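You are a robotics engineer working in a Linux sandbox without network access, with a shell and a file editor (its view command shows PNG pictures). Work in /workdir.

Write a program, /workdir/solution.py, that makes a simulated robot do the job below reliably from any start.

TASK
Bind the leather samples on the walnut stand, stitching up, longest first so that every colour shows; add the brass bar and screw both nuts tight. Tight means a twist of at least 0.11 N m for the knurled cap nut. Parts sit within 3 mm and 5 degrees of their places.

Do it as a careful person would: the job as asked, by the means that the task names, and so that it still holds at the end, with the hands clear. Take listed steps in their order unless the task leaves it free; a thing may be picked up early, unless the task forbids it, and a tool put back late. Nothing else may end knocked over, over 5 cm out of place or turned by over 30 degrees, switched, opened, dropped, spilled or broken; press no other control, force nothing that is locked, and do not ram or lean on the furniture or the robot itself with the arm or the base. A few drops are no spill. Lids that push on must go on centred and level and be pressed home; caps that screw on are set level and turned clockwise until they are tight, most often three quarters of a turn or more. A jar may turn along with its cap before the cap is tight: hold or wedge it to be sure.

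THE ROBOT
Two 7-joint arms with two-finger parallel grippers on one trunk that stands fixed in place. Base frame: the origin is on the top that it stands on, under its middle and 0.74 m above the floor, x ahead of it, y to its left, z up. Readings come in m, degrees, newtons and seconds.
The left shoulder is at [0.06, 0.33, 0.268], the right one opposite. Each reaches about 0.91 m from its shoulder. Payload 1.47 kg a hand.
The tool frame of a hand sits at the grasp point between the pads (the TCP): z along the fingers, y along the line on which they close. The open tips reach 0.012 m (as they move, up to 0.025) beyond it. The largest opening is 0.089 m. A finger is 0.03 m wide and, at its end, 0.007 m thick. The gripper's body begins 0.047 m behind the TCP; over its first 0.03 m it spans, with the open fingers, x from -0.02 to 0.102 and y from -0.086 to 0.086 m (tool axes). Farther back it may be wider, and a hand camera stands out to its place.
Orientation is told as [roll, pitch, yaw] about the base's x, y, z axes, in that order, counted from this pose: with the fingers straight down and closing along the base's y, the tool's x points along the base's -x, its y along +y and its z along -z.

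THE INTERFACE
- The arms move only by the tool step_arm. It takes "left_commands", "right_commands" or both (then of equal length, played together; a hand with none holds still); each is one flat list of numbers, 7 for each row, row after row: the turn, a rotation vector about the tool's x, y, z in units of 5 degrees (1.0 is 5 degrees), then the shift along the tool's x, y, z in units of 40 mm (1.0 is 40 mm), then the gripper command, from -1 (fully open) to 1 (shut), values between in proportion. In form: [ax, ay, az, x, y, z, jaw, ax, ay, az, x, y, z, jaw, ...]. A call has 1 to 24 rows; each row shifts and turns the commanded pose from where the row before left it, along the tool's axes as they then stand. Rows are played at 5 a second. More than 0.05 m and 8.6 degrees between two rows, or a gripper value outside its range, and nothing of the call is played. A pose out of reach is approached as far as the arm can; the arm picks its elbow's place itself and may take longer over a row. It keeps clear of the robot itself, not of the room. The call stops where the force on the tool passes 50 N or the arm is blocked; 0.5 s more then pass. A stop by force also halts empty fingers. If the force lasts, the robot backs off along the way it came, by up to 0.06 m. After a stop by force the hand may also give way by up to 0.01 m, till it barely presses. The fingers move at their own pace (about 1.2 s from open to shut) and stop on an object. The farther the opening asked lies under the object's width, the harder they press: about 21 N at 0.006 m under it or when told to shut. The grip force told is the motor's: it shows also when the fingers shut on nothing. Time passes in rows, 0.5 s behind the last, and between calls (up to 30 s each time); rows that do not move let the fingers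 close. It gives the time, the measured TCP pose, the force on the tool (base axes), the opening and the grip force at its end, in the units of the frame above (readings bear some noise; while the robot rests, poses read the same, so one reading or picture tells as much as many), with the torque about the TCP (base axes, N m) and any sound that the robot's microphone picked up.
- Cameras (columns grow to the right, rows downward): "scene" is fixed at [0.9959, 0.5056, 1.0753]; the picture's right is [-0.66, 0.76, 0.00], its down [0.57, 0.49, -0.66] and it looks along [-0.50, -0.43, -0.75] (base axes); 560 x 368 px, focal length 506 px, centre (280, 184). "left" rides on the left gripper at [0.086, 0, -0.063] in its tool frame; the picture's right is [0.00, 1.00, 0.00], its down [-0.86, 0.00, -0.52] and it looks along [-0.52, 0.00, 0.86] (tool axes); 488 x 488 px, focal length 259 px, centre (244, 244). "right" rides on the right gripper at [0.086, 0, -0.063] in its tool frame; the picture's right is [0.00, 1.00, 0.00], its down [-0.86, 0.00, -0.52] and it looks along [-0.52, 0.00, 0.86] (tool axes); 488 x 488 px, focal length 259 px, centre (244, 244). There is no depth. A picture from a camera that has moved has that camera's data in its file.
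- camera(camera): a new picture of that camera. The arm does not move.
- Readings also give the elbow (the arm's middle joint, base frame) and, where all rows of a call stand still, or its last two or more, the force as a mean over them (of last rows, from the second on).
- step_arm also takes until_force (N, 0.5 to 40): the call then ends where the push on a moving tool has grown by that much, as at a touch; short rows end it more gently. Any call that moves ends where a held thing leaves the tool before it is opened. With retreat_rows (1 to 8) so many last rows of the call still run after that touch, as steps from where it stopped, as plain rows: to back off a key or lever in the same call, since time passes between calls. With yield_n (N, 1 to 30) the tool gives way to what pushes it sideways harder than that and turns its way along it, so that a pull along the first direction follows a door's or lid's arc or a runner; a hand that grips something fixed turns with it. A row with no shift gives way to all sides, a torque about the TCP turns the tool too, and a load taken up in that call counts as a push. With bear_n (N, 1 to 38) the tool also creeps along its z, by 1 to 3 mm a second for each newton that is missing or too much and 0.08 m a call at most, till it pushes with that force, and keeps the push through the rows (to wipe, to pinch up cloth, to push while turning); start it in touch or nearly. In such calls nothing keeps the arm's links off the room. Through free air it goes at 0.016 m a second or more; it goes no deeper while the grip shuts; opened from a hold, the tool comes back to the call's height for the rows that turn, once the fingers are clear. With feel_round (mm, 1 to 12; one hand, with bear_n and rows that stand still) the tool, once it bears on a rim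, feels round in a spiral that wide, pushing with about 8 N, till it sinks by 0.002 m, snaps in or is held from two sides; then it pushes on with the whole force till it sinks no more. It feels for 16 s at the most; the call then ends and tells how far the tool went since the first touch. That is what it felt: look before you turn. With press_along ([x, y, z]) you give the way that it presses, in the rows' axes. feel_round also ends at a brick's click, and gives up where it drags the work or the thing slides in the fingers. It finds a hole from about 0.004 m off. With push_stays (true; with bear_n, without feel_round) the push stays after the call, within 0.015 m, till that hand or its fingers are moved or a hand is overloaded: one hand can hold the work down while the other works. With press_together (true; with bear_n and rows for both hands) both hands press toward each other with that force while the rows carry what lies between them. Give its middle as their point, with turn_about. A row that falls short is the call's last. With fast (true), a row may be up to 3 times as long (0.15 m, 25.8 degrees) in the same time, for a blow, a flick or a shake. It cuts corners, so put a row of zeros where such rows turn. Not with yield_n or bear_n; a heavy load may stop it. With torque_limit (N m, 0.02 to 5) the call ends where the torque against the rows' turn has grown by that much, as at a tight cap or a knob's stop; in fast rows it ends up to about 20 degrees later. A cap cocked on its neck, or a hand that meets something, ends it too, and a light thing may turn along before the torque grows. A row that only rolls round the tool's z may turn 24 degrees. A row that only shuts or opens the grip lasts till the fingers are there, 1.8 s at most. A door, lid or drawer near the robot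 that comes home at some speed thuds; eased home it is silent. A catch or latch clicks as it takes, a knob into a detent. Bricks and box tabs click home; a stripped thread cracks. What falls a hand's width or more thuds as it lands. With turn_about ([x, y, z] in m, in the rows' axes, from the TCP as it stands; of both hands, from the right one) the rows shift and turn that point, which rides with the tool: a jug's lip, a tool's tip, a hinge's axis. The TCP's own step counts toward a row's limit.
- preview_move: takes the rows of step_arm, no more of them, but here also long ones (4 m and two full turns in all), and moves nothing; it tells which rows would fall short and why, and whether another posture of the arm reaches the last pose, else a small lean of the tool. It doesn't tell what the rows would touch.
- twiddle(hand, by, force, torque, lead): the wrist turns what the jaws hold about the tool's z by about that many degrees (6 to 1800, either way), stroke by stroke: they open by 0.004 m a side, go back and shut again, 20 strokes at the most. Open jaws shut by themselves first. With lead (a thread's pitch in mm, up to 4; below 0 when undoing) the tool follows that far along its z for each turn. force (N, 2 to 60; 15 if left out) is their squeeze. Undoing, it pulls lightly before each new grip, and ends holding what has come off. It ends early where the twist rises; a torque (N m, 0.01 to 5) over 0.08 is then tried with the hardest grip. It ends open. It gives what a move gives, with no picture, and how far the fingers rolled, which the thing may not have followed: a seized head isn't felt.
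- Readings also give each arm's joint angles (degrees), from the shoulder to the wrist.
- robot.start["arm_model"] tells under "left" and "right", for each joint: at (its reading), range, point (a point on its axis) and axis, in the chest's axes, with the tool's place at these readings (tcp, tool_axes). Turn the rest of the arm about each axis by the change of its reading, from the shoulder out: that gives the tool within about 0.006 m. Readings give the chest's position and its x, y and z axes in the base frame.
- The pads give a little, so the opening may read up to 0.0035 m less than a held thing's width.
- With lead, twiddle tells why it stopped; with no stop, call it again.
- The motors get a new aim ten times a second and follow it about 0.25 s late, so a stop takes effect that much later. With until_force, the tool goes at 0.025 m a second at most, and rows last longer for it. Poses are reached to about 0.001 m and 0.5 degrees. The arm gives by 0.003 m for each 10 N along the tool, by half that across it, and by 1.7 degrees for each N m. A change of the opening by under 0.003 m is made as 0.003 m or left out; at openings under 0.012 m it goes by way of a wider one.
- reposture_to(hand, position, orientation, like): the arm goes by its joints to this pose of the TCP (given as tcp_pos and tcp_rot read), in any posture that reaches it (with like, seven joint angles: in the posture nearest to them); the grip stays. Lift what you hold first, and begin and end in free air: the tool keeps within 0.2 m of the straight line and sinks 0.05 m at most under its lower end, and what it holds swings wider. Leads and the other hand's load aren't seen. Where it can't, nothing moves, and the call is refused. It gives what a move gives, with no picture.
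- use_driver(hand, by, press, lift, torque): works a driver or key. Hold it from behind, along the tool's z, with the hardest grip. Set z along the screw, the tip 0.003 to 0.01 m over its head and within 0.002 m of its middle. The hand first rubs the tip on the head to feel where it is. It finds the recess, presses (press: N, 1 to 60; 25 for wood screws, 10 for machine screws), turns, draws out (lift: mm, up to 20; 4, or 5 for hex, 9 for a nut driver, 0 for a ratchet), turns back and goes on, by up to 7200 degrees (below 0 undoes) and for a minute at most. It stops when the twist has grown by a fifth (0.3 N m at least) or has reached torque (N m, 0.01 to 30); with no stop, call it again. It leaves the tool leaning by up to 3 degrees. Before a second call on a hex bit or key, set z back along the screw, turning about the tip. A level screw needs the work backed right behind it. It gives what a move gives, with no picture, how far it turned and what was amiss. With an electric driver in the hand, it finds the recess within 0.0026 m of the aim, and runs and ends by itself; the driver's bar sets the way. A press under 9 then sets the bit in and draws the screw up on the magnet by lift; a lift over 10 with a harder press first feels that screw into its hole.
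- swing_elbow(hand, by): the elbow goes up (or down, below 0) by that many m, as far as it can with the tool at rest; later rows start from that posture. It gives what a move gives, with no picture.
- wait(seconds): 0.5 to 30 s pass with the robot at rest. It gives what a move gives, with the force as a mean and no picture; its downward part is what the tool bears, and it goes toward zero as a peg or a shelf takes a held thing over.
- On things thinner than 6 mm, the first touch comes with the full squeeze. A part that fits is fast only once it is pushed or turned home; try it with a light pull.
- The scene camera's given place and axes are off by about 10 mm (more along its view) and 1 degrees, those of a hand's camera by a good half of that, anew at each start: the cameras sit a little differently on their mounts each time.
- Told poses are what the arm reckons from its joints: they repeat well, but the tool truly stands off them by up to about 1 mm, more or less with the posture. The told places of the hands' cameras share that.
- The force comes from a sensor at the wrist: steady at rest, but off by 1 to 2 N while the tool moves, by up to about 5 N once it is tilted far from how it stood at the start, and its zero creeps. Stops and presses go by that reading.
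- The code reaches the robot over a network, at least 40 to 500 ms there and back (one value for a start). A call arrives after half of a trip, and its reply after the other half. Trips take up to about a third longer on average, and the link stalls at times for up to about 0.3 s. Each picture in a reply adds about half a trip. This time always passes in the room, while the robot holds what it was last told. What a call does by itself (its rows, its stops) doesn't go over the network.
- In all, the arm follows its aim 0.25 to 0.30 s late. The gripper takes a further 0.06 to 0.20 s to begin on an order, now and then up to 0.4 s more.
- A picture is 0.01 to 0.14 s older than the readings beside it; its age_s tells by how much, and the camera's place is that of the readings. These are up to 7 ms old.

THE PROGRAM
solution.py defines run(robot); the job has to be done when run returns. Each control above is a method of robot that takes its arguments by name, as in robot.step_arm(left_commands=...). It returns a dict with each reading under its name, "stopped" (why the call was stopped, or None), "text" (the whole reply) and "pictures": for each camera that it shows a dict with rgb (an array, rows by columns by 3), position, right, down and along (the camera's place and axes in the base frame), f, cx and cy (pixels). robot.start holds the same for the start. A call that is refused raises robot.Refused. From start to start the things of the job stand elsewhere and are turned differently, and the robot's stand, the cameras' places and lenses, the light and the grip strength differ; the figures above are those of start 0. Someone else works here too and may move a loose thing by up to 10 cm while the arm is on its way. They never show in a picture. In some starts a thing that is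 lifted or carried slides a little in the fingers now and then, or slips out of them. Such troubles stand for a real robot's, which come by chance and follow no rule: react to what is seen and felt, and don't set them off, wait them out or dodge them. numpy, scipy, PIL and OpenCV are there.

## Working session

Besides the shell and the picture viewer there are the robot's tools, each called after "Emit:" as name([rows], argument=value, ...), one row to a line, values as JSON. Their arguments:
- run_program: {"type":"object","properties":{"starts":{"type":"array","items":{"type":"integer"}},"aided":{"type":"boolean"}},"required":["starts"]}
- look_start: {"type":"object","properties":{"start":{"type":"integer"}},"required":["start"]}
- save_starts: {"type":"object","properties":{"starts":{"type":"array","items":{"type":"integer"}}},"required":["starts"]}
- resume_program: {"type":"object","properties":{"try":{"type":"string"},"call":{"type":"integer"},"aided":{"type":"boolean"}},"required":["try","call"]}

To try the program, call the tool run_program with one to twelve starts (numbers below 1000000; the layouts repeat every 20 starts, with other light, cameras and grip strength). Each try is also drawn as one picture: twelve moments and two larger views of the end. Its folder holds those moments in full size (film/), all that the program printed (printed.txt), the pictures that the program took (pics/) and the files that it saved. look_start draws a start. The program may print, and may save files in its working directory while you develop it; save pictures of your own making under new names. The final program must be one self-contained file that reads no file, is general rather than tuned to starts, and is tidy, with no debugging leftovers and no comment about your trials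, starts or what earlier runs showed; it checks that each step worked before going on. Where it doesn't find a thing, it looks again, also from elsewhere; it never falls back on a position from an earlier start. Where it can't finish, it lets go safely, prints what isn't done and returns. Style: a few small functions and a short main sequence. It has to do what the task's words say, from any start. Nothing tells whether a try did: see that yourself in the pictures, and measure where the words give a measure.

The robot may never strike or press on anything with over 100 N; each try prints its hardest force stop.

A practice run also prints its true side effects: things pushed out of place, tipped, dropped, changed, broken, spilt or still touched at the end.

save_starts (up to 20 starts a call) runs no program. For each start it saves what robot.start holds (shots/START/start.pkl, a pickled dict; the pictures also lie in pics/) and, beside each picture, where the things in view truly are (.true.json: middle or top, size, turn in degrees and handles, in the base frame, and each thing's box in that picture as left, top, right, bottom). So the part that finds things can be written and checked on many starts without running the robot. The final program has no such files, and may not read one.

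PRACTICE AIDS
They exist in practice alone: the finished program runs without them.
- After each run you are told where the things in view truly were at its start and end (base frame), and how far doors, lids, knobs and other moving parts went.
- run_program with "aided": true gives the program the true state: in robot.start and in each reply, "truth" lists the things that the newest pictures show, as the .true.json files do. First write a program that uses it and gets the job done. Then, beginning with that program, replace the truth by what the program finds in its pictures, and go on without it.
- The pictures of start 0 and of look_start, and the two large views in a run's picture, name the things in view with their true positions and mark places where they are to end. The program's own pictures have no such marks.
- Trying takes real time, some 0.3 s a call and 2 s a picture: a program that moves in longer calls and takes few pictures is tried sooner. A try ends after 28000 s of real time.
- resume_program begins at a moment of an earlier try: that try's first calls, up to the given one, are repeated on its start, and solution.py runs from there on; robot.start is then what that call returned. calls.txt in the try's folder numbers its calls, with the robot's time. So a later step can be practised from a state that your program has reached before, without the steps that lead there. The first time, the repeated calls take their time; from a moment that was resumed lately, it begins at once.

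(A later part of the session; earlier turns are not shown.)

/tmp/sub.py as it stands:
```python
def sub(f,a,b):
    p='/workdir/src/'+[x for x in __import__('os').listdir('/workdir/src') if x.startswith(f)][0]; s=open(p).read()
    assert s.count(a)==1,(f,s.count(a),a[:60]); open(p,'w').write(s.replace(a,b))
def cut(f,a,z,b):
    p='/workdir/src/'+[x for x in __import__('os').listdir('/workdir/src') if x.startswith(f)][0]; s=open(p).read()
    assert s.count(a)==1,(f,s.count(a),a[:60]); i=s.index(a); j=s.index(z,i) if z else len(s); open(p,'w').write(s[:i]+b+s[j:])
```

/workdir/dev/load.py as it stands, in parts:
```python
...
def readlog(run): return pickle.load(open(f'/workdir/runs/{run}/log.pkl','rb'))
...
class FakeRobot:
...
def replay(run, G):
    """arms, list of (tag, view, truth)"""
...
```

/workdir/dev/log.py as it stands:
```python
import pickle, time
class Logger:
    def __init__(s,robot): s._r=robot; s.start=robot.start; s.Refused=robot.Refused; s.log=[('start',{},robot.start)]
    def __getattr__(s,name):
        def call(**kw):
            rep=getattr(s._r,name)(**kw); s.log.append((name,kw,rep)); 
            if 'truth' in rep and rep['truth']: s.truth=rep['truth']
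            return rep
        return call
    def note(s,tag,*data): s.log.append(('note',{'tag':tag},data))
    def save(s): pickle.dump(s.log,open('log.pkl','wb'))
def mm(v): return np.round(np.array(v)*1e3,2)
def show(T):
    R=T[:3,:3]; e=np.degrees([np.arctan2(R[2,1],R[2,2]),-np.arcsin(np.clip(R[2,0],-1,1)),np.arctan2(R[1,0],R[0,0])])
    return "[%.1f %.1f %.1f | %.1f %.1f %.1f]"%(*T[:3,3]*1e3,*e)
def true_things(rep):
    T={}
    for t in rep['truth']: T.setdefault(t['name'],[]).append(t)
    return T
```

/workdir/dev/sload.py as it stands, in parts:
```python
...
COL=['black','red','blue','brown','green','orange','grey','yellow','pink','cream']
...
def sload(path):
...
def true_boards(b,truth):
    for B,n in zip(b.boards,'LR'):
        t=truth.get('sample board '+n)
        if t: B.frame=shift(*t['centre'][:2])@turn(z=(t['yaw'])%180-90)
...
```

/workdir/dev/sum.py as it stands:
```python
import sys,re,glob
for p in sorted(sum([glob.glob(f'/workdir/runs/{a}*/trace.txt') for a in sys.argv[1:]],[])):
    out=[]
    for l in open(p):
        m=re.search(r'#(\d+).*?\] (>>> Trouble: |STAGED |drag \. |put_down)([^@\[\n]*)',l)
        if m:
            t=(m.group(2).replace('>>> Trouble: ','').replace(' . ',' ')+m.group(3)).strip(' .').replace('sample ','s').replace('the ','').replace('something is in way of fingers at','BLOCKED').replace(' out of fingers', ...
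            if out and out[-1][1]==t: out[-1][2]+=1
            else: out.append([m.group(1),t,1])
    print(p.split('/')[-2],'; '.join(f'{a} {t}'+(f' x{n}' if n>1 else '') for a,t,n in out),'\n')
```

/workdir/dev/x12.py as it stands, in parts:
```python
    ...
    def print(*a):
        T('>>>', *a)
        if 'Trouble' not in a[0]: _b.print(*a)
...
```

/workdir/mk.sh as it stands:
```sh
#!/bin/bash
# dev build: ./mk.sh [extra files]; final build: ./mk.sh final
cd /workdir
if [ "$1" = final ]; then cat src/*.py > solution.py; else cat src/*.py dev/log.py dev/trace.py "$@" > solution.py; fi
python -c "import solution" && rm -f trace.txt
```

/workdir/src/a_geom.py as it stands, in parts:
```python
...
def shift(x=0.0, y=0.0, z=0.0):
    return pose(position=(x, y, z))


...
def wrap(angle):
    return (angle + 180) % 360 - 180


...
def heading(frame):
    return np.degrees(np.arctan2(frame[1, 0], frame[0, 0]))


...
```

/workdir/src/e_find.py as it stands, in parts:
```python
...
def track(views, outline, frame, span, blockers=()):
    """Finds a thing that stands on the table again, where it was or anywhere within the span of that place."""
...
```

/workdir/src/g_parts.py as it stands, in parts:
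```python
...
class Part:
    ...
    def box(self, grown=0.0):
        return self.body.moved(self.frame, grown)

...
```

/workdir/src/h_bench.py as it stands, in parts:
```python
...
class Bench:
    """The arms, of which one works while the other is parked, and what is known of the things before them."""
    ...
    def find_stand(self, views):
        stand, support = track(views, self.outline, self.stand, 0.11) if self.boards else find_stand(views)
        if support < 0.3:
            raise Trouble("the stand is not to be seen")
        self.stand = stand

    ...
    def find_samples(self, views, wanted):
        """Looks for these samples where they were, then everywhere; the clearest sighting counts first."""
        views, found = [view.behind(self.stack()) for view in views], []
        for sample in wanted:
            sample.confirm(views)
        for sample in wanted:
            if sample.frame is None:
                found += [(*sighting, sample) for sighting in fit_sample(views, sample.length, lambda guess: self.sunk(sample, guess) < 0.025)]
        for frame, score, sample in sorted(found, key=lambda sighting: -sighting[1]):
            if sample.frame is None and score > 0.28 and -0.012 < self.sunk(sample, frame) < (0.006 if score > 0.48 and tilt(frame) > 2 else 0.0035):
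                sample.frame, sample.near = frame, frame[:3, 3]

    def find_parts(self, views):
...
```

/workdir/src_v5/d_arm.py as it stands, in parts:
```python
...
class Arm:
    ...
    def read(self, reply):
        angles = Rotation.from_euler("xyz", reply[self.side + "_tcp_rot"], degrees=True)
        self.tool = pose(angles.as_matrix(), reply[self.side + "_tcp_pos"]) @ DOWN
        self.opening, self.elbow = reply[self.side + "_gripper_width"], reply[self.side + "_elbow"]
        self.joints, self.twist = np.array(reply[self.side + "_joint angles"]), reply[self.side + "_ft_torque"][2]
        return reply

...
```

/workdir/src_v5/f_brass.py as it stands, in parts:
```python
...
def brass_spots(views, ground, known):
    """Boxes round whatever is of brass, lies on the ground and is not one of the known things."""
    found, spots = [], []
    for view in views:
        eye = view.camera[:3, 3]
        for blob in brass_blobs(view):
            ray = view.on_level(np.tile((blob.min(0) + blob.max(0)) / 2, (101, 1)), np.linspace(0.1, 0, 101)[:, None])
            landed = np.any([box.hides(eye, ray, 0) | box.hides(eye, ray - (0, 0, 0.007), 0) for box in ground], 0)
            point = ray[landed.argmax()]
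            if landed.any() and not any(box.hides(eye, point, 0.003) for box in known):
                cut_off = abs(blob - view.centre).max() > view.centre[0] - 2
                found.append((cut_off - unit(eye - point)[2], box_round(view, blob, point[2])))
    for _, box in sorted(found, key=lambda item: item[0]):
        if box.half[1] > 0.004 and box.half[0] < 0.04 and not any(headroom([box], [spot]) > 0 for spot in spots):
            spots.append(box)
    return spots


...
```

```bash
cd /workdir; cat > /tmp/ed.py <<'E'
exec(open('/tmp/sub.py').read())
sub('f_','''        if box.half[1] > 0.004 and box.half[0] < 0.04 and not any(''','''        narrowest = 0.006 if box.frame[2, 3] > 0.035 else 0.004
        if box.half[1] > narrowest and box.half[0] < 0.04 and not any(''')
E
python /tmp/ed.py; cat > /tmp/b5.py <<'E'
exec(open('/workdir/dev/sload.py').read())
import os
for run in sys.argv[1:]:
    log=readlog(run); n=0
    for i,x in enumerate(log):
        n+=x[0]=='camera'
        if n==14: break
    globals()['readlog_']=log[:i+3]
    import dev.load as L; L.readlog=lambda r: readlog_
    arms,V=L.replay(run,globals()); del log
    b=Bench(FakeRobot(readlog_[0][2])); views=[v for _,v,_ in V[:7] if v.tool[2,3]>0.18]; truth={}
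    for _,_,T in V[:7]:
        for t in T or []: truth[t['name']+('' if 'board' not in t['name'] else ' L' if t['centre'][1]>0.05 else ' R')]=t
    t0=time.time()
    try: b.find_stand(views); b.find_parts(views)
    except Trouble as e: print(run,len(views),e,[k+1 for k,s in enumerate(b.samples) if s.frame is None]); continue
    out=[f'{max(np.linalg.norm(s.box().frame[:3,3]-truth[COL[k]+" leather sample"]["centre"]) for k,s in enumerate(b.samples))*1e3:.1f}']
    for B,n in zip(b.boards,'LR'):
        t=truth['sample board '+n]; out.append(f"{n} {np.hypot(*(B.frame[:2,3]-t['centre'][:2]))*1e3:.1f}/{wrap(2*(heading(B.frame)-t['yaw']+90))/2:.1f}")
    print(run,len(views),*out,len(b.spots),'%.0f s'%(time.time()-t0))
E
export OMP_NUM_THREADS=1; python /tmp/b5.py 021_start0 029_start41 034_start3 034_start58 038_start60 038_start68 038_start69 038_start72 > /tmp/o0 2>&1 & python /tmp/b5.py 039_start61 039_start64 039_start66 039_start73 039_start75 025_start11 027_start9 020_start13 >/tmp/o1 2>&1; wait; cat /tmp/o0 /tmp/o1 | cut -c1-200
```

```text
021_start0 6 not all samples are to be seen [2, 3, 4, 5, 6, 7, 8, 9]
029_start41 7 not all samples are to be seen [1, 2, 3, 4, 5, 6, 7, 8, 9, 10]
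034_start3 7 not all samples are to be seen [1, 2, 3, 4, 5, 6, 7, 8, 9, 10]
034_start58 7 not all samples are to be seen [1, 2, 3, 4, 5, 6, 7, 8, 9, 10]
038_start60 7 not all samples are to be seen [1, 2, 3, 4, 5, 6, 7, 8, 9]
038_start68 7 not all samples are to be seen [1, 2, 3, 4, 5, 6, 7, 8, 9, 10]
038_start69 7 not all samples are to be seen [1, 2, 3, 4, 5, 6, 7, 8, 9, 10]
038_start72 7 not all samples are to be seen [1, 2, 3, 4, 5, 6, 7, 8, 9, 10]
039_start61 7 not all samples are to be seen [1, 2, 3, 4, 5, 6, 7, 8, 9, 10]
039_start64 7 not all samples are to be seen [1, 2, 3, 4, 5, 6, 7, 8, 9, 10]
039_start66 7 not all samples are to be seen [1, 2, 3, 4, 5, 6, 7, 8, 9, 10]
039_start73 7 not all samples are to be seen [1, 3, 4, 5, 6, 7, 8, 9, 10]
039_start75 7 not all samples are to be seen [1, 2, 3, 4, 5, 6, 7, 8, 9, 10]
025_start11 7 not all samples are to be seen [1, 2, 3, 4, 5, 6, 7, 8, 9, 10]
027_start9 7 the stand is not to be seen [1, 2, 3, 4, 5, 6, 7, 8, 9, 10]
020_start13 0 the stand is not to be seen [1, 2, 3, 4, 5, 6, 7, 8, 9, 10]
```

```bash
cd /workdir; sed -i 's/score > 0.28 and -0.012 < self.sunk/score > 0.28 and -0.021 < self.sunk/' src/h_bench.py
export OMP_NUM_THREADS=1; python /tmp/b5.py 021_start0 029_start41 034_start3 034_start58 038_start60 038_start68 038_start69 038_start72 > /tmp/o0 2>&1 & python /tmp/b5.py 039_start61 039_start64 039_start66 039_start73 039_start75 025_start11  >/tmp/o1 2>&1; wait; cat /tmp/o0 /tmp/o1 | cut -c1-200
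```

```text
021_start0 6 1.2 L 0.8/-0.4 R 0.8/-0.7 3 27 s
029_start41 7 1.8 L 1.1/-0.1 R 2.0/-0.3 3 38 s
034_start3 7 2.5 L 1.4/0.1 R 2.0/0.4 3 33 s
034_start58 7 2.6 L 1.5/-0.1 R 1.5/-0.1 3 39 s
038_start60 7 2.8 L 1.1/-0.3 R 1.6/-0.4 3 31 s
038_start68 7 2.1 L 1.3/0.3 R 1.1/0.2 3 32 s
038_start69 7 3.1 L 1.0/-0.0 R 0.9/-0.1 3 33 s
038_start72 7 3.4 L 2.3/0.1 R 2.3/0.3 3 30 s
039_start61 7 1.3 L 0.2/0.0 R 0.4/-0.1 3 34 s
039_start64 7 2.5 L 1.7/-0.4 R 1.6/0.2 3 35 s
039_start66 7 3.3 L 2.2/0.1 R 1.9/-0.3 3 37 s
039_start73 7 2.4 L 0.3/0.0 R 0.3/-0.1 3 31 s
039_start75 7 2.1 L 0.6/0.0 R 1.3/-0.1 3 31 s
025_start11 7 not all samples are to be seen [1, 2, 3, 4, 5, 6, 7, 8, 9, 10]
```

```bash
cd /workdir; cp -r src src_v6; ./mk.sh dev/x12.py && echo ok; rm -f runs/038*/log.pkl; df -h . | tail -1
```

```text
ok
/dev/vda        252G  4.4G   77G   6% /
```

Emit:
run_program(starts=[80,81,82,83,84,85,86,87,88,89,90,91], aided=true)

```text
start 80: the program ran to its end; ended at 2073 s after 1075 calls; force stops 0; side effects: none; picture: runs/040_start80/film.png
truly, at the start (base frame, m): walnut sample stand middle [0.293, 0.058, 0.044], turned 94.0 degrees; black leather sample middle [0.254, 0.242, 0.019], turned 91.0 degrees; red leather sample middle [0.253, -0.066, 0.019], turned 86.0 degrees; blue leather sample middle [0.235, -0.229, 0.019], turned 86.0 degrees; brown leather sample middle [0.238, 0.16, 0.019], turned 91.0 degrees; green leather sample middle [0.23, -0.146, 0.019], turned 86.0 degrees; orange leather sample middle [0.394, -0.159, 0.019], turned 86.0 degrees; grey leather sample middle [0.401, 0.162, 0.019], turned 91.0 degrees; yellow leather sample middle [0.397, -0.241, 0.019], turned 86.0 degrees; pink leather sample middle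 [0.414, -0.078, 0.019], turned 86.0 degrees; cream leather sample middle [0.414, 0.244, 0.019], turned 91.0 degrees; brass binding bar middle [0.095, 0.075, 0.004], turned 69.0 degrees; knurled cap nut middle [0.445, 0.375, 0.009], turned 2.0 degrees; knurled cap nut middle [0.389, 0.367, 0.009], turned 173.0 degrees; sample board middle [0.322, 0.243, 0.008], turned 91.0 degrees; short divider middle [0.391, -0.328, 0.025], turned -180.0 degrees
truly, at the end (base frame, m): walnut sample stand middle [0.293, 0.064, 0.044], turned 91.0 degrees; black leather sample middle [0.29, 0.064, 0.021], turned 91.0 degrees; red leather sample middle [0.285, 0.062, 0.026], turned 91.0 degrees; blue leather sample middle [0.279, 0.064, 0.031], turned 92.0 degrees; brown leather sample middle [0.274, 0.063, 0.036], turned 92.0 degrees; green leather sample middle [0.268, 0.064, 0.041], turned 91.0 degrees; orange leather sample middle [0.263, 0.062, 0.046], turned 91.0 degrees; grey leather sample middle [0.257, 0.063, 0.051], turned 93.0 degrees; yellow leather sample middle [0.251, 0.062, 0.056], turned 90.0 degrees; pink leather sample middle [0.406, -0.098, 0.019], turned 89.0 degrees; cream leather sample middle [0.414, 0.244, 0.019], turned 91.0 degrees; brass binding bar middle [0.095, 0.075, 0.004], turned 69.0 degrees; knurled cap nut middle [0.445, 0.375, 0.009], turned 2.0 degrees; knurled cap nut middle [0.389, 0.367, 0.009], turned 173.0 degrees; long divider middle [0.416, -0.62, 0.025], turned 90.0 degrees; letter n type middle [0.287, 0.577, 0.02], turned 90.0 degrees
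staged test passed [np.int64(1), np.int64(3), np.int64(5), np.int64(8)]

start 81: the program did not end by itself; ended at 1106 s after 719 calls; force stops 0; side effects: none; picture: runs/040_start81/film.png
truly, at the start (base frame, m): walnut sample stand middle [0.311, 0.062, 0.044], turned 91.0 degrees; black leather sample middle [0.228, 0.245, 0.019], turned 90.0 degrees; red leather sample middle [0.237, -0.068, 0.019], turned 93.0 degrees; blue leather sample middle [0.24, -0.233, 0.019], turned 93.0 degrees; brown leather sample middle [0.211, 0.163, 0.019], turned 90.0 degrees; green leather sample middle [0.225, -0.151, 0.019], turned 93.0 degrees; orange leather sample middle [0.389, -0.143, 0.019], turned 93.0 degrees; grey leather sample middle [0.375, 0.163, 0.019], turned 90.0 degrees; yellow leather sample middle [0.402, -0.224, 0.019], turned 93.0 degrees; pink leather sample middle [0.398, -0.06, 0.019], turned 93.0 degrees; cream leather sample middle [0.388, 0.245, 0.019], turned 90.0 degrees; brass binding bar middle [0.295, 0.328, 0.012], turned -155.0 degrees; knurled cap nut middle [0.115, 0.224, 0.007], turned 176.0 degrees; knurled cap nut middle [0.162, 0.309, 0.015], turned -49.0 degrees; short divider middle [0.391, -0.328, 0.025], turned -180.0 degrees; red dauber middle [0.281, -0.33, 0.058], turned 90.0 degrees
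truly, at the end (base frame, m): walnut sample stand middle [0.31, 0.062, 0.044], turned 91.0 degrees; black leather sample middle [0.308, 0.062, 0.022], turned 91.0 degrees; red leather sample middle [0.302, 0.062, 0.027], turned 91.0 degrees; blue leather sample middle [0.296, 0.062, 0.032], turned 91.0 degrees; brown leather sample middle [0.29, 0.062, 0.037], turned 91.0 degrees; green leather sample middle [0.285, 0.062, 0.042], turned 91.0 degrees; orange leather sample middle [0.32, -0.032, 0.013], turned -52.0 degrees; grey leather sample middle [0.375, 0.163, 0.019], turned 90.0 degrees; yellow leather sample middle [0.402, -0.224, 0.019], turned 93.0 degrees; pink leather sample middle [0.398, -0.06, 0.019], turned 93.0 degrees; cream leather sample middle [0.388, 0.245, 0.019], turned 90.0 degrees; brass binding bar middle [0.295, 0.328, 0.012], turned -155.0 degrees; knurled cap nut middle [0.115, 0.224, 0.007], turned 176.0 degrees; knurled cap nut middle [0.162, 0.309, 0.015], turned -49.0 degrees; sample board middle [0.315, -0.147, 0.008], turned 93.0 degrees; red dauber middle [0.281, -0.33, 0.058], turned 90.0 degrees

start 82: the program ran to its end; ended at 2064 s after 1096 calls; force stops 0; side effects: none; picture: runs/040_start82/film.png
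truly, at the start (base frame, m): walnut sample stand middle [0.27, 0.052, 0.044], turned 97.0 degrees; black leather sample middle [0.23, 0.246, 0.019], turned 90.0 degrees; red leather sample middle [0.22, -0.06, 0.019], turned 90.0 degrees; blue leather sample middle [0.215, -0.224, 0.019], turned 90.0 degrees; brown leather sample middle [0.214, 0.164, 0.019], turned 90.0 degrees; green leather sample middle [0.204, -0.142, 0.019], turned 90.0 degrees; orange leather sample middle [0.368, -0.142, 0.019], turned 90.0 degrees; grey leather sample middle [0.377, 0.164, 0.019], turned 90.0 degrees; yellow leather sample middle [0.377, -0.224, 0.019], turned 90.0 degrees; pink leather sample middle [0.382, -0.06, 0.019], turned 90.0 degrees; cream leather sample middle [0.391, 0.246, 0.019], turned 90.0 degrees; brass binding bar middle [0.212, 0.352, 0.012], turned -141.0 degrees; knurled cap nut middle [0.488, 0.169, 0.007], turned 18.0 degrees; knurled cap nut middle [0.415, 0.066, 0.007], turned 80.0 degrees; short divider middle [0.391, -0.328, 0.025], turned -180.0 degrees; short divider middle [0.391, -0.37, 0.025], turned -180.0 degrees
truly, at the end (base frame, m): walnut sample stand middle [0.271, 0.061, 0.044], turned 100.0 degrees; black leather sample middle [0.269, 0.06, 0.022], turned 99.0 degrees; red leather sample middle [0.263, 0.059, 0.027], turned 100.0 degrees; blue leather sample middle [0.257, 0.059, 0.032], turned 100.0 degrees; brown leather sample middle [0.252, 0.058, 0.037], turned 100.0 degrees; green leather sample middle [0.246, 0.057, 0.042], turned 100.0 degrees; orange leather sample middle [0.241, 0.056, 0.047], turned 100.0 degrees; grey leather sample middle [0.377, 0.164, 0.019], turned 90.0 degrees; yellow leather sample middle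 [0.382, -0.251, 0.017], turned 91.0 degrees; pink leather sample middle [0.393, -0.055, 0.007], turned 86.0 degrees; cream leather sample middle [0.391, 0.246, 0.019], turned 90.0 degrees; brass binding bar middle [0.212, 0.352, 0.012], turned -141.0 degrees; knurled cap nut middle [0.488, 0.169, 0.007], turned 18.0 degrees; knurled cap nut middle [0.415, 0.066, 0.007], turned 80.0 degrees; long divider middle [0.416, -0.62, 0.025], turned 90.0 degrees; letter n type middle [0.287, 0.577, 0.02], turned 90.0 degrees
staged test passed [np.int64(2), np.int64(3), np.int64(5), np.int64(6)]

start 83: the program ran to its end; ended at 2003 s after 1102 calls; force stops 0; side effects: none; picture: runs/040_start83/film.png
truly, at the start (base frame, m): walnut sample stand middle [0.244, 0.055, 0.044], turned 88.0 degrees; black leather sample middle [0.228, 0.245, 0.019], turned 90.0 degrees; red leather sample middle [0.214, -0.062, 0.019], turned 84.0 degrees; blue leather sample middle [0.193, -0.225, 0.019], turned 84.0 degrees; brown leather sample middle [0.211, 0.163, 0.019], turned 90.0 degrees; green leather sample middle [0.19, -0.142, 0.019], turned 84.0 degrees; orange leather sample middle [0.353, -0.158, 0.019], turned 84.0 degrees; grey leather sample middle [0.375, 0.163, 0.019], turned 90.0 degrees; yellow leather sample middle [0.354, -0.24, 0.019], turned 84.0 degrees; pink leather sample middle [0.375, -0.077, 0.019], turned 84.0 degrees; cream leather sample middle [0.388, 0.245, 0.019], turned 90.0 degrees; brass binding bar middle [0.315, 0.321, 0.012], turned 127.0 degrees; knurled cap nut middle [0.461, 0.348, 0.007], turned -21.0 degrees; knurled cap nut middle [0.095, 0.175, 0.007], turned 69.0 degrees; short divider middle [0.391, -0.328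, 0.025], turned -180.0 degrees; short divider middle [0.391, -0.37, 0.025], turned -180.0 degrees
truly, at the end (base frame, m): walnut sample stand middle [0.244, 0.055, 0.044], turned 88.0 degrees; black leather sample middle [0.241, 0.055, 0.022], turned 88.0 degrees; red leather sample middle [0.235, 0.055, 0.027], turned 88.0 degrees; blue leather sample middle [0.23, 0.053, 0.032], turned 85.0 degrees; brown leather sample middle [0.224, 0.056, 0.037], turned 88.0 degrees; green leather sample middle [0.218, 0.057, 0.042], turned 89.0 degrees; orange leather sample middle [0.213, 0.056, 0.047], turned 88.0 degrees; grey leather sample middle [0.375, 0.165, 0.019], turned 90.0 degrees; pink leather sample middle [0.374, -0.113, 0.019], turned 90.0 degrees; cream leather sample middle [0.389, 0.247, 0.019], turned 90.0 degrees; knurled cap nut middle [0.461, 0.348, 0.007], turned -21.0 degrees; long divider middle [0.416, -0.62, 0.025], turned 90.0 degrees; long divider stand middle [0.416, -0.62, 0.009], turned 90.0 degrees; walnut shoe-care box middle [0.27, -0.62, 0.022], turned 90.0 degrees; short divider middle [0.391, -0.412, 0.025], turned 180.0 degrees; type board middle [0.206, 0.55, 0.006], turned 90.0 degrees
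staged test passed [np.int64(3), np.int64(4), np.int64(5), np.int64(6)]

start 84: the program ran to its end; ended at 1765 s after 1138 calls; force stops 0; side effects: none; picture: runs/040_start84/film.png
truly, at the start (base frame, m): walnut sample stand middle [0.231, 0.046, 0.044], turned 93.0 degrees; black leather sample middle [0.24, 0.234, 0.019], turned 91.0 degrees; red leather sample middle [0.185, -0.081, 0.019], turned 91.0 degrees; blue leather sample middle [0.184, -0.245, 0.019], turned 91.0 degrees; brown leather sample middle [0.224, 0.152, 0.019], turned 91.0 degrees; green leather sample middle [0.171, -0.163, 0.019], turned 91.0 degrees; orange leather sample middle [0.336, -0.159, 0.019], turned 91.0 degrees; grey leather sample middle [0.388, 0.153, 0.019], turned 91.0 degrees; yellow leather sample middle [0.347, -0.241, 0.019], turned 91.0 degrees; pink leather sample middle [0.347, -0.077, 0.019], turned 91.0 degrees; cream leather sample middle [0.401, 0.235, 0.019], turned 91.0 degrees; brass binding bar middle [0.453, 0.318, 0.012], turned 75.0 degrees; knurled cap nut middle [0.164, 0.325, 0.015], turned -30.0 degrees; knurled cap nut middle [0.328, 0.367, 0.007], turned 134.0 degrees; short divider middle [0.391, -0.328, 0.025], turned -180.0 degrees; red dauber middle [0.281, -0.33, 0.058], turned 90.0 degrees
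truly, at the end (base frame, m): walnut sample stand middle [0.231, 0.046, 0.044], turned 93.0 degrees; black leather sample middle [0.228, 0.046, 0.021], turned 93.0 degrees; red leather sample middle [0.223, 0.046, 0.026], turned 93.0 degrees; blue leather sample middle [0.217, 0.046, 0.031], turned 93.0 degrees; brown leather sample middle [0.212, 0.046, 0.036], turned 93.0 degrees; green leather sample middle [0.206, 0.045, 0.041], turned 93.0 degrees; orange leather sample middle [0.201, 0.044, 0.046], turned 93.0 degrees; grey leather sample middle [0.195, 0.045, 0.051], turned 93.0 degrees; yellow leather sample middle [0.361, -0.266, 0.019], turned 93.0 degrees; pink leather sample middle [0.357, -0.102, 0.019], turned 93.0 degrees; cream leather sample middle [0.401, 0.235, 0.019], turned 91.0 degrees; brass binding bar middle [0.453, 0.318, 0.012], turned 75.0 degrees; knurled cap nut middle [0.328, 0.367, 0.007], turned 134.0 degrees; long divider middle [0.416, -0.62, 0.025], turned 90.0 degrees; long divider stand middle [0.416, -0.62, 0.009], turned 90.0 degrees; walnut shoe-care box middle [0.27, -0.62, 0.022], turned 90.0 degrees
staged test passed [np.int64(2), np.int64(3), np.int64(6), np.int64(7)]

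start 85: the program ran to its end; ended at 1670 s after 994 calls; force stops 0; side effects: card black on the floor; picture: runs/040_start85/film.png
truly, at the start (base frame, m): walnut sample stand middle [0.282, 0.062, 0.044], turned 87.0 degrees; black leather sample middle [0.241, 0.247, 0.019], turned 91.0 degrees; red leather sample middle [0.23, -0.079, 0.019], turned 89.0 degrees; blue leather sample middle [0.222, -0.243, 0.019], turned 89.0 degrees; brown leather sample middle [0.226, 0.164, 0.019], turned 91.0 degrees; green leather sample middle [0.212, -0.161, 0.019], turned 89.0 degrees; orange leather sample middle [0.376, -0.164, 0.019], turned 89.0 degrees; grey leather sample middle [0.39, 0.167, 0.019], turned 91.0 degrees; yellow leather sample middle [0.384, -0.246, 0.019], turned 89.0 degrees; pink leather sample middle [0.391, -0.082, 0.019], turned 89.0 degrees; cream leather sample middle [0.402, 0.249, 0.019], turned 91.0 degrees; brass binding bar middle [0.093, 0.125, 0.004], turned -95.0 degrees; knurled cap nut middle [0.26, 0.351, 0.015], turned -84.0 degrees; knurled cap nut middle [0.177, 0.31, 0.015], turned -13.0 degrees; short divider middle [0.391, -0.328, 0.025], turned -180.0 degrees; short divider middle [0.391, -0.37, 0.025], turned -180.0 degrees
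truly, at the end (base frame, m): 
Not done: sample 1

start 86: the program ran to its end; ended at 1299 s after 832 calls; force stops 0; side effects: none; picture: runs/040_start86/film.png
truly, at the start (base frame, m): walnut sample stand middle [0.23, 0.065, 0.044], turned 90.0 degrees; black leather sample middle [0.228, 0.245, 0.019], turned 90.0 degrees; red leather sample middle [0.242, -0.072, 0.019], turned 90.0 degrees; blue leather sample middle [0.237, -0.236, 0.019], turned 90.0 degrees; brown leather sample middle [0.211, 0.163, 0.019], turned 90.0 degrees; green leather sample middle [0.226, -0.154, 0.019], turned 90.0 degrees; orange leather sample middle [0.39, -0.154, 0.019], turned 90.0 degrees; grey leather sample middle [0.375, 0.163, 0.019], turned 90.0 degrees; yellow leather sample middle [0.399, -0.236, 0.019], turned 90.0 degrees; pink leather sample middle [0.404, -0.072, 0.019], turned 90.0 degrees; cream leather sample middle [0.388, 0.245, 0.019], turned 90.0 degrees; brass binding bar middle [0.467, 0.295, 0.004], turned 93.0 degrees; knurled cap nut middle [0.292, 0.371, 0.009], turned -5.0 degrees; knurled cap nut middle [0.249, 0.303, 0.015], turned 179.0 degrees; short divider middle [0.391, -0.328, 0.025], turned -180.0 degrees; red dauber middle [0.281, -0.33, 0.058], turned 90.0 degrees
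truly, at the end (base frame, m): walnut sample stand middle [0.23, 0.065, 0.044], turned 90.0 degrees; black leather sample middle [0.227, 0.066, 0.022], turned 89.0 degrees; red leather sample middle [0.221, 0.067, 0.027], turned 91.0 degrees; blue leather sample middle [0.216, 0.067, 0.032], turned 91.0 degrees; brown leather sample middle [0.21, 0.066, 0.037], turned 91.0 degrees; green leather sample middle [0.204, 0.066, 0.042], turned 89.0 degrees; orange leather sample middle [0.199, 0.065, 0.047], turned 90.0 degrees; grey leather sample middle [0.375, 0.163, 0.019], turned 90.0 degrees; pink leather sample middle [0.404, -0.074, 0.019], turned 90.0 degrees; cream leather sample middle [0.389, 0.245, 0.019], turned 90.0 degrees; brass binding bar middle [0.467, 0.295, 0.004], turned 93.0 degrees; knurled cap nut middle [0.292, 0.371, 0.009], turned -5.0 degrees; long divider middle [0.416, -0.62, 0.025], turned 90.0 degrees; long divider stand middle [0.416, -0.62, 0.009], turned 90.0 degrees; walnut shoe-care box middle [0.27, -0.62, 0.022], turned 90.0 degrees; short divider middle [0.391, -0.412, 0.025], turned -180.0 degrees
staged test passed [np.int64(1), np.int64(3), np.int64(5), np.int64(6)]

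start 87: the program ran to its end; ended at 2235 s after 1412 calls; force stops 0; side effects: none; picture: runs/040_start87/film.png
truly, at the start (base frame, m): walnut sample stand middle [0.232, 0.069, 0.044], turned 90.0 degrees; black leather sample middle [0.228, 0.245, 0.019], turned 90.0 degrees; red leather sample middle [0.182, -0.034, 0.019], turned 91.0 degrees; blue leather sample middle [0.18, -0.198, 0.019], turned 91.0 degrees; brown leather sample middle [0.212, 0.163, 0.019], turned 90.0 degrees; green leather sample middle [0.167, -0.117, 0.019], turned 91.0 degrees; orange leather sample middle [0.332, -0.113, 0.019], turned 91.0 degrees; grey leather sample middle [0.375, 0.163, 0.019], turned 90.0 degrees; yellow leather sample middle [0.343, -0.195, 0.019], turned 91.0 degrees; pink leather sample middle [0.343, -0.031, 0.019], turned 91.0 degrees; cream leather sample middle [0.388, 0.245, 0.019], turned 90.0 degrees; brass binding bar middle [0.072, 0.149, 0.004], turned -122.0 degrees; knurled cap nut middle [0.269, 0.296, 0.015], turned 75.0 degrees; knurled cap nut middle [0.183, 0.37, 0.011], turned 99.0 degrees; short divider middle [0.391, -0.328, 0.025], turned -180.0 degrees; short divider middle [0.391, -0.37, 0.025], turned -180.0 degrees
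truly, at the end (base frame, m): walnut sample stand middle [0.232, 0.069, 0.044], turned 90.0 degrees; black leather sample middle [0.244, 0.245, 0.019], turned 90.0 degrees; red leather sample middle [0.182, -0.034, 0.019], turned 91.0 degrees; blue leather sample middle [0.18, -0.198, 0.019], turned 91.0 degrees; brown leather sample middle [0.212, 0.163, 0.019], turned 90.0 degrees; green leather sample middle [0.167, -0.117, 0.019], turned 91.0 degrees; orange leather sample middle [0.332, -0.113, 0.019], turned 91.0 degrees; grey leather sample middle [0.375, 0.163, 0.019], turned 90.0 degrees; yellow leather sample middle [0.343, -0.195, 0.019], turned 91.0 degrees; pink leather sample middle [0.343, -0.031, 0.019], turned 91.0 degrees; cream leather sample middle [0.389, 0.245, 0.019], turned 90.0 degrees; brass binding bar middle [0.072, 0.149, 0.004], turned -122.0 degrees; knurled cap nut middle [0.269, 0.296, 0.015], turned 75.0 degrees; knurled cap nut middle [0.183, 0.37, 0.011], turned 99.0 degrees; long divider middle [0.416, -0.62, 0.025], turned 90.0 degrees; letter n type middle [0.287, 0.577, 0.02], turned 90.0 degrees
Not done: sample 1

start 88: the program ran to its end; ended at 2145 s after 1323 calls; force stops 1, the hardest at 50 N; side effects: none; picture: runs/040_start88/film.png
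truly, at the start (base frame, m): walnut sample stand middle [0.288, 0.046, 0.044], turned 87.0 degrees; black leather sample middle [0.243, 0.243, 0.019], turned 86.0 degrees; red leather sample middle [0.226, -0.094, 0.019], turned 89.0 degrees; blue leather sample middle [0.219, -0.258, 0.019], turned 89.0 degrees; brown leather sample middle [0.221, 0.162, 0.019], turned 86.0 degrees; green leather sample middle [0.209, -0.176, 0.019], turned 89.0 degrees; orange leather sample middle [0.373, -0.177, 0.019], turned 89.0 degrees; grey leather sample middle [0.384, 0.152, 0.019], turned 86.0 degrees; yellow leather sample middle [0.381, -0.259, 0.019], turned 89.0 degrees; pink leather sample middle [0.388, -0.095, 0.019], turned 89.0 degrees; cream leather sample middle [0.403, 0.233, 0.019], turned 86.0 degrees; brass binding bar middle [0.09, 0.164, 0.004], turned 49.0 degrees; knurled cap nut middle [0.177, 0.392, 0.007], turned 111.0 degrees; knurled cap nut middle [0.443, 0.34, 0.015], turned -131.0 degrees; short divider middle [0.391, -0.328, 0.025], turned -180.0 degrees; short divider middle [0.391, -0.37, 0.025], turned -180.0 degrees
truly, at the end (base frame, m): 
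staged test passed [np.int64(5), np.int64(6), np.int64(7), np.int64(8)]

start 89: the program ran to its end; ended at 3406 s after 1834 calls; force stops 0; side effects: none; picture: runs/040_start89/film.png
truly, at the start (base frame, m): walnut sample stand middle [0.312, 0.046, 0.044], turned 91.0 degrees; black leather sample middle [0.228, 0.245, 0.019], turned 90.0 degrees; red leather sample middle [0.177, -0.076, 0.019], turned 92.0 degrees; blue leather sample middle [0.178, -0.24, 0.019], turned 92.0 degrees; brown leather sample middle [0.211, 0.163, 0.019], turned 90.0 degrees; green leather sample middle [0.164, -0.158, 0.019], turned 92.0 degrees; orange leather sample middle [0.328, -0.152, 0.019], turned 92.0 degrees; grey leather sample middle [0.375, 0.163, 0.019], turned 90.0 degrees; yellow leather sample middle [0.34, -0.234, 0.019], turned 92.0 degrees; pink leather sample middle [0.339, -0.07, 0.019], turned 92.0 degrees; cream leather sample middle [0.388, 0.245, 0.019], turned 90.0 degrees; brass binding bar middle [0.174, 0.363, 0.011], turned 168.0 degrees; knurled cap nut middle [0.47, 0.244, 0.007], turned -68.0 degrees; knurled cap nut middle [0.48, 0.2, 0.007], turned -19.0 degrees; sample board middle [0.296, 0.245, 0.008], turned 90.0 degrees; short divider middle [0.391, -0.328, 0.025], turned -180.0 degrees
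truly, at the end (base frame, m): walnut sample stand middle [0.312, 0.047, 0.044], turned 91.0 degrees; black leather sample middle [0.308, 0.047, 0.021], turned 91.0 degrees; red leather sample middle [0.303, 0.046, 0.026], turned 91.0 degrees; blue leather sample middle [0.298, 0.047, 0.031], turned 91.0 degrees; brown leather sample middle [0.292, 0.045, 0.036], turned 91.0 degrees; green leather sample middle [0.287, 0.046, 0.041], turned 91.0 degrees; orange leather sample middle [0.281, 0.046, 0.046], turned 91.0 degrees; grey leather sample middle [0.276, 0.047, 0.051], turned 91.0 degrees; yellow leather sample middle [0.27, 0.046, 0.056], turned 91.0 degrees; pink leather sample middle [0.352, -0.09, 0.017], turned 122.0 degrees; cream leather sample middle [0.385, 0.253, 0.019], turned 89.0 degrees; brass binding bar middle [0.175, 0.386, 0.004], turned 178.0 degrees; knurled cap nut middle [0.47, 0.244, 0.007], turned -68.0 degrees; knurled cap nut middle [0.48, 0.2, 0.007], turned -19.0 degrees; long divider middle [0.416, -0.62, 0.025], turned 90.0 degrees; letter n type middle [0.287, 0.577, 0.02], turned 90.0 degrees
staged test passed [np.int64(3), np.int64(4), np.int64(7), np.int64(8)]

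start 90: the program ran to its end; ended at 1359 s after 725 calls; force stops 0; side effects: none; picture: runs/040_start90/film.png
truly, at the start (base frame, m): walnut sample stand middle [0.302, 0.06, 0.044], turned 89.0 degrees; black leather sample middle [0.252, 0.242, 0.019], turned 91.0 degrees; red leather sample middle [0.217, -0.08, 0.019], turned 90.0 degrees; blue leather sample middle [0.211, -0.244, 0.019], turned 90.0 degrees; brown leather sample middle [0.237, 0.16, 0.019], turned 91.0 degrees; green leather sample middle [0.2, -0.162, 0.019], turned 90.0 degrees; orange leather sample middle [0.365, -0.162, 0.019], turned 90.0 degrees; grey leather sample middle [0.401, 0.163, 0.019], turned 91.0 degrees; yellow leather sample middle [0.374, -0.244, 0.019], turned 90.0 degrees; pink leather sample middle [0.379, -0.081, 0.019], turned 90.0 degrees; cream leather sample middle [0.413, 0.245, 0.019], turned 91.0 degrees; brass binding bar middle [0.176, 0.319, 0.012], turned 152.0 degrees; knurled cap nut middle [0.092, 0.057, 0.007], turned -71.0 degrees; knurled cap nut middle [0.436, 0.375, 0.009], turned 179.0 degrees; short divider middle [0.391, -0.328, 0.025], turned -180.0 degrees; short divider middle [0.391, -0.37, 0.025], turned -180.0 degrees
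truly, at the end (base frame, m): walnut sample stand middle [0.302, 0.06, 0.044], turned 89.0 degrees; black leather sample middle [0.299, 0.059, 0.021], turned 89.0 degrees; red leather sample middle [0.294, 0.06, 0.026], turned 89.0 degrees; blue leather sample middle [0.288, 0.06, 0.031], turned 89.0 degrees; brown leather sample middle [0.282, 0.06, 0.036], turned 89.0 degrees; green leather sample middle [0.277, 0.06, 0.041], turned 89.0 degrees; orange leather sample middle [0.272, 0.06, 0.046], turned 89.0 degrees; grey leather sample middle [0.266, 0.061, 0.051], turned 89.0 degrees; yellow leather sample middle [0.26, 0.061, 0.056], turned 90.0 degrees; pink leather sample middle [0.255, 0.061, 0.061], turned 89.0 degrees; cream leather sample middle [0.413, 0.245, 0.019], turned 91.0 degrees; brass binding bar middle [0.176, 0.319, 0.012], turned 152.0 degrees; knurled cap nut middle [0.092, 0.057, 0.007], turned -71.0 degrees; knurled cap nut middle [0.436, 0.375, 0.009], turned 179.0 degrees; long divider middle [0.416, -0.62, 0.025], turned 90.0 degrees; letter n type middle [0.287, 0.577, 0.02], turned 90.0 degrees
staged test passed [np.int64(1), np.int64(2), np.int64(6), np.int64(9)]

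start 91: the program ran to its end; ended at 1788 s after 966 calls; force stops 0; side effects: none; picture: runs/040_start91/film.png
truly, at the start (base frame, m): walnut sample stand middle [0.231, 0.046, 0.044], turned 87.0 degrees; black leather sample middle [0.228, 0.245, 0.019], turned 90.0 degrees; red leather sample middle [0.229, -0.074, 0.019], turned 94.0 degrees; blue leather sample middle [0.236, -0.238, 0.019], turned 94.0 degrees; brown leather sample middle [0.211, 0.163, 0.019], turned 90.0 degrees; green leather sample middle [0.219, -0.157, 0.019], turned 94.0 degrees; orange leather sample middle [0.383, -0.145, 0.019], turned 94.0 degrees; grey leather sample middle [0.375, 0.163, 0.019], turned 90.0 degrees; yellow leather sample middle [0.398, -0.226, 0.019], turned 94.0 degrees; pink leather sample middle [0.39, -0.062, 0.019], turned 94.0 degrees; cream leather sample middle [0.388, 0.245, 0.019], turned 90.0 degrees; brass binding bar middle [0.177, 0.347, 0.012], turned -178.0 degrees; knurled cap nut middle [0.019, 0.188, 0.007], turned 101.0 degrees; knurled cap nut middle [0.419, 0.324, 0.015], turned 160.0 degrees; short divider middle [0.391, -0.328, 0.025], turned -180.0 degrees; short divider middle [0.391, -0.37, 0.025], turned -180.0 degrees
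truly, at the end (base frame, m): walnut sample stand middle [0.231, 0.046, 0.044], turned 87.0 degrees; black leather sample middle [0.228, 0.046, 0.022], turned 87.0 degrees; red leather sample middle [0.222, 0.046, 0.027], turned 88.0 degrees; blue leather sample middle [0.251, -0.302, 0.019], turned 100.0 degrees; brown leather sample middle [0.211, 0.163, 0.019], turned 90.0 degrees; green leather sample middle [0.226, -0.223, 0.019], turned 100.0 degrees; orange leather sample middle [0.387, -0.194, 0.019], turned 100.0 degrees; grey leather sample middle [0.375, 0.163, 0.019], turned 90.0 degrees; yellow leather sample middle [0.41, -0.273, 0.019], turned 100.0 degrees; pink leather sample middle [0.386, -0.111, 0.019], turned 100.0 degrees; cream leather sample middle [0.388, 0.245, 0.019], turned 90.0 degrees; brass binding bar middle [0.177, 0.347, 0.012], turned -178.0 degrees; knurled cap nut middle [0.019, 0.188, 0.007], turned 101.0 degrees; knurled cap nut middle [0.419, 0.324, 0.015], turned 160.0 degrees; long divider middle [0.416, -0.62, 0.025], turned 90.0 degrees; letter n type middle [0.287, 0.577, 0.02], turned 90.0 degrees
Not done: sample 3
```

```bash
cd /workdir; python dev/sum.py 040 | fold -w 240; tail -3 runs/040_start81/trace.txt | cut -c1-200; cat runs/040_start81/printed.txt | tail -5; ls runs/040_start81; tail -3 runs/040_start81/calls.txt
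```

```text
040_start80 79 STAGED s1; 81 s1 slipped; 149 s1 is not to be seen; 264 STAGED s3; 266 s3 slipped; 318 drag s3; 422 drag s5 x3; 562 STAGED s5; 564 s5 slipped; 629 put_down; 641 s5 is not where it was; 706 put_down; 718 s5 is not where it was
; 782 put_down; 809 s5 has shifted in fingers; 811 put_down; 963 STAGED s8; 965 s8 slipped; 1025 put_down 

040_start81 171 STAGED s4; 173 s4 slipped; 222 drag s4; 285 s4 is not to be seen x2; 498 STAGED s5; 500 s5 slipped; 567 s5 is not to be seen; 678 STAGED s6; 680 s6 slipped 

040_start82 122 STAGED s2; 124 s2 slipped; 172 drag s2 x3; 308 put_down; 340 drag s3; 394 STAGED s3; 396 s3 slipped; 445 drag s3; 499 put_down; 564 drag s5 x3; 703 STAGED s5; 705 s5 slipped; 753 drag s5; 807 put_down; 851 STAGED s6; 853 s6 
slipped; 901 drag s6; 961 put_down; 974 s6 is not where it was; 1055 put_down 

040_start83 139 put_down; 156 STAGED s3; 158 s3 slipped; 226 put_down; 261 fingers did not close on s3; 354 STAGED s4; 356 s4 slipped; 405 drag s4 x2; 532 STAGED s5; 534 s5 slipped; 582 drag s5 x6; 836 s5 does not come to lie well; 888 drag
 s5; 974 STAGED s6; 976 s6 slipped; 1026 drag s6 

040_start84 112 STAGED s2; 114 s2 slipped; 164 drag s2 x5; 388 put_down; 394 s2 does not come to lie well; 481 BLOCKED s3 x2; 572 drag s3; 624 BLOCKED s3; 676 put_down; 693 STAGED s3; 695 s3 slipped; 743 drag s3; 797 put_down; 917 STAGED s6
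; 919 s6 slipped; 968 drag s6; 1051 STAGED s7; 1053 s7 slipped 

040_start85 81 STAGED s1; 83 s1 slipped; 137 drag s1; 210 s1 does not come to lie well; 269 put_down; 287 s1 is not where it was; 359 put_down; 374 s1 is not where it was; 472 drag s1 x2; 601 put_down; 616 s1 is not where it was; 690 put_do
wn; 708 s1 is not where it was; 776 s1 is not to be seen x4 

040_start86 83 STAGED s1; 85 s1 slipped; 146 put_down; 168 s1 slipped x2; 363 STAGED s3; 365 s3 slipped; 418 drag s3; 473 put_down; 555 STAGED s5; 557 s5 slipped; 606 drag s5 x2; 702 put_down; 746 STAGED s6; 748 s6 slipped 

040_start87 83 STAGED s1; 85 s1 slipped; 252 s1 does not go over posts; 254 put_down; 391 s1 does not go over posts; 393 put_down; 536 s1 does not go over posts; 538 put_down; 678 s1 does not go over posts; 680 put_down; 833 s1 does not go 
over posts; 835 put_down; 973 s1 does not go over posts; 975 put_down; 1113 s1 does not go over posts; 1115 put_down; 1256 s1 does not go over posts; 1258 put_down; 1398 s1 does not go over posts; 1400 put_down 

040_start88 223 STAGED s5; 225 s5 slipped; 273 drag s5; 329 put_down; 374 STAGED s6; 376 s6 slipped; 424 drag s6; 507 STAGED s7; 509 s7 slipped; 559 drag s7 x5; 775 s7 does not come to lie well; 837 put_down; 859 s7 is not where it was; 929
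 put_down; 962 fingers did not close on s7; 1029 put_down; 1041 s7 is not where it was; 1097 drag s7 x2; 1220 STAGED s8; 1222 s8 slipped; 1282 put_down 

040_start89 134 put_down; 151 STAGED s3; 153 s3 slipped; 225 drag s3; 312 STAGED s4; 314 s4 slipped; 364 drag s4 x2; 479 put_down; 491 s4 is not where it was; 564 put_down; 577 s4 is not where it was; 670 put_down; 682 s4 is not where it wa
s; 746 drag s4; 803 put_down; 820 s4 is not where it was; 917 put_down; 931 s4 is not where it was; 982 drag s4; 1066 put_down; 1181 STAGED s7; 1183 s7 slipped; 1232 drag s7; 1297 s7 is not to be seen; 1421 STAGED s8; 1423 s8 slipped; 1495 
drag s8; 1495 s8 is out of reach; 1570 drag s8; 1570 s8 is out of reach; 1642 drag s8; 1642 s8 is out of reach; 1717 drag s8; 1717 s8 is out of reach; 1782 put_down 

040_start90 80 STAGED s1; 82 s1 slipped; 173 STAGED s2; 175 s2 slipped; 239 drag s2; 292 put_down; 428 STAGED s6; 430 s6 slipped; 479 drag s6; 616 STAGED s9; 618 s9 slipped; 677 put_down 

040_start91 113 STAGED s2; 115 s2 slipped; 165 drag s2 x6; 416 s2 does not come to lie well; 462 drag s2 x2; 576 left arm did not get through; 623 BLOCKED s3 x2; 708 drag s3; 708 s3 is out of reach; 750 BLOCKED s3 x2; 835 drag s3; 835 s3 is
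 out of reach; 877 BLOCKED s3 x2; 962 drag s3; 962 s3 is out of reach 

[1101.8 #715 cpu  180]     picture 106 left [346.2 -138.8 189.6 | -180.0 -25.0 -169.9]
[1105.5 #719 cpu  180]     picture 107 left [287.0 -128.4 189.6 | 179.9 -28.1 -169.9]
[1105.5 #719 cpu  181]   refit -> ([245.1 61.9 0.2 | 0.0 0.0 0.9], 0.535)
calls.txt
film
film.png
pics
printed.txt
solution.py
trace.txt
717 1104.4 s step_arm
718 1105.5 s wait
719 1105.6 s camera
```

```bash
cd /workdir; cat > /tmp/m4.py <<'E'
exec(open('/workdir/dev/sload.py').read())
import resource
b,views,truth,D=sload(glob.glob('/tmp/sd/*64_0314*')[0]); print(resource.getrusage(0).ru_maxrss/1e3)
t=time.time(); f,s=track(views,b.outline,shift(0.05,0.03)@b.stand,0.11); print(show(f),s,time.time()-t,resource.getrusage(0).ru_maxrss/1e3)
E
python /tmp/m4.py; grep -h "track ->" runs/040*/trace.txt | awk '{print $NF}' | tr -d ')' | sort -n | awk '{a[NR]=$1} END{print NR, a[1],a[2],a[3],a[int(NR*0.01)],a[int(NR*0.05)],a[int(NR/2)]}'; grep -B1 "track ->" runs/040*/trace.txt | grep -v "^--" | awk '{match($0,/cpu *[0-9]+/); c=substr($0,RSTART+3,RLENGTH-3)+0; if ($0~/track/ && c-p>8) print c-p, substr($0,1,120); p=c}' | head -20
```

```text
144.756
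[166.7 43.2 0.7 | 0.0 0.0 2.8] 0.7979888268156424 7.132258415222168 293.74
635 0.401 0.406 0.418 0.455 0.526 0.738
9 runs/040_start81/trace.txt:[ 532.1 #322 cpu  111]   track -> ([245.0 61.8 0.5 | 0.0 0.0 0.9], 0.529)
9 runs/040_start81/trace.txt:[ 942.1 #604 cpu  165]   track -> ([245.3 61.7 0.8 | 0.0 0.0 0.9], 0.486)
9 runs/040_start89/trace.txt:[ 625.6 #353 cpu  113]   track -> ([246.9 45.4 0.4 | 0.0 0.0 0.9], 0.464)
9 runs/040_start89/trace.txt:[1344.4 #721 cpu  252]   track -> ([247.6 45.9 0.7 | -0.0 0.0 0.6], 0.406)
9 runs/040_start89/trace.txt:[1626.5 #859 cpu  313]   track -> ([247.4 45.3 0.2 | -0.0 0.0 0.9], 0.481)
9 runs/040_start89/trace.txt:[1829.8 #970 cpu  342]   track -> ([246.8 45.5 0.7 | -0.0 0.0 0.9], 0.459)
9 runs/040_start89/trace.txt:[1968.6 #1024 cpu  394]   track -> ([247.1 45.4 0.2 | -0.0 0.0 0.8], 0.486)
9 runs/040_start89/trace.txt:[2308.0 #1221 cpu  422]   track -> ([247.0 45.2 0.4 | -0.0 0.0 0.9], 0.470)
```

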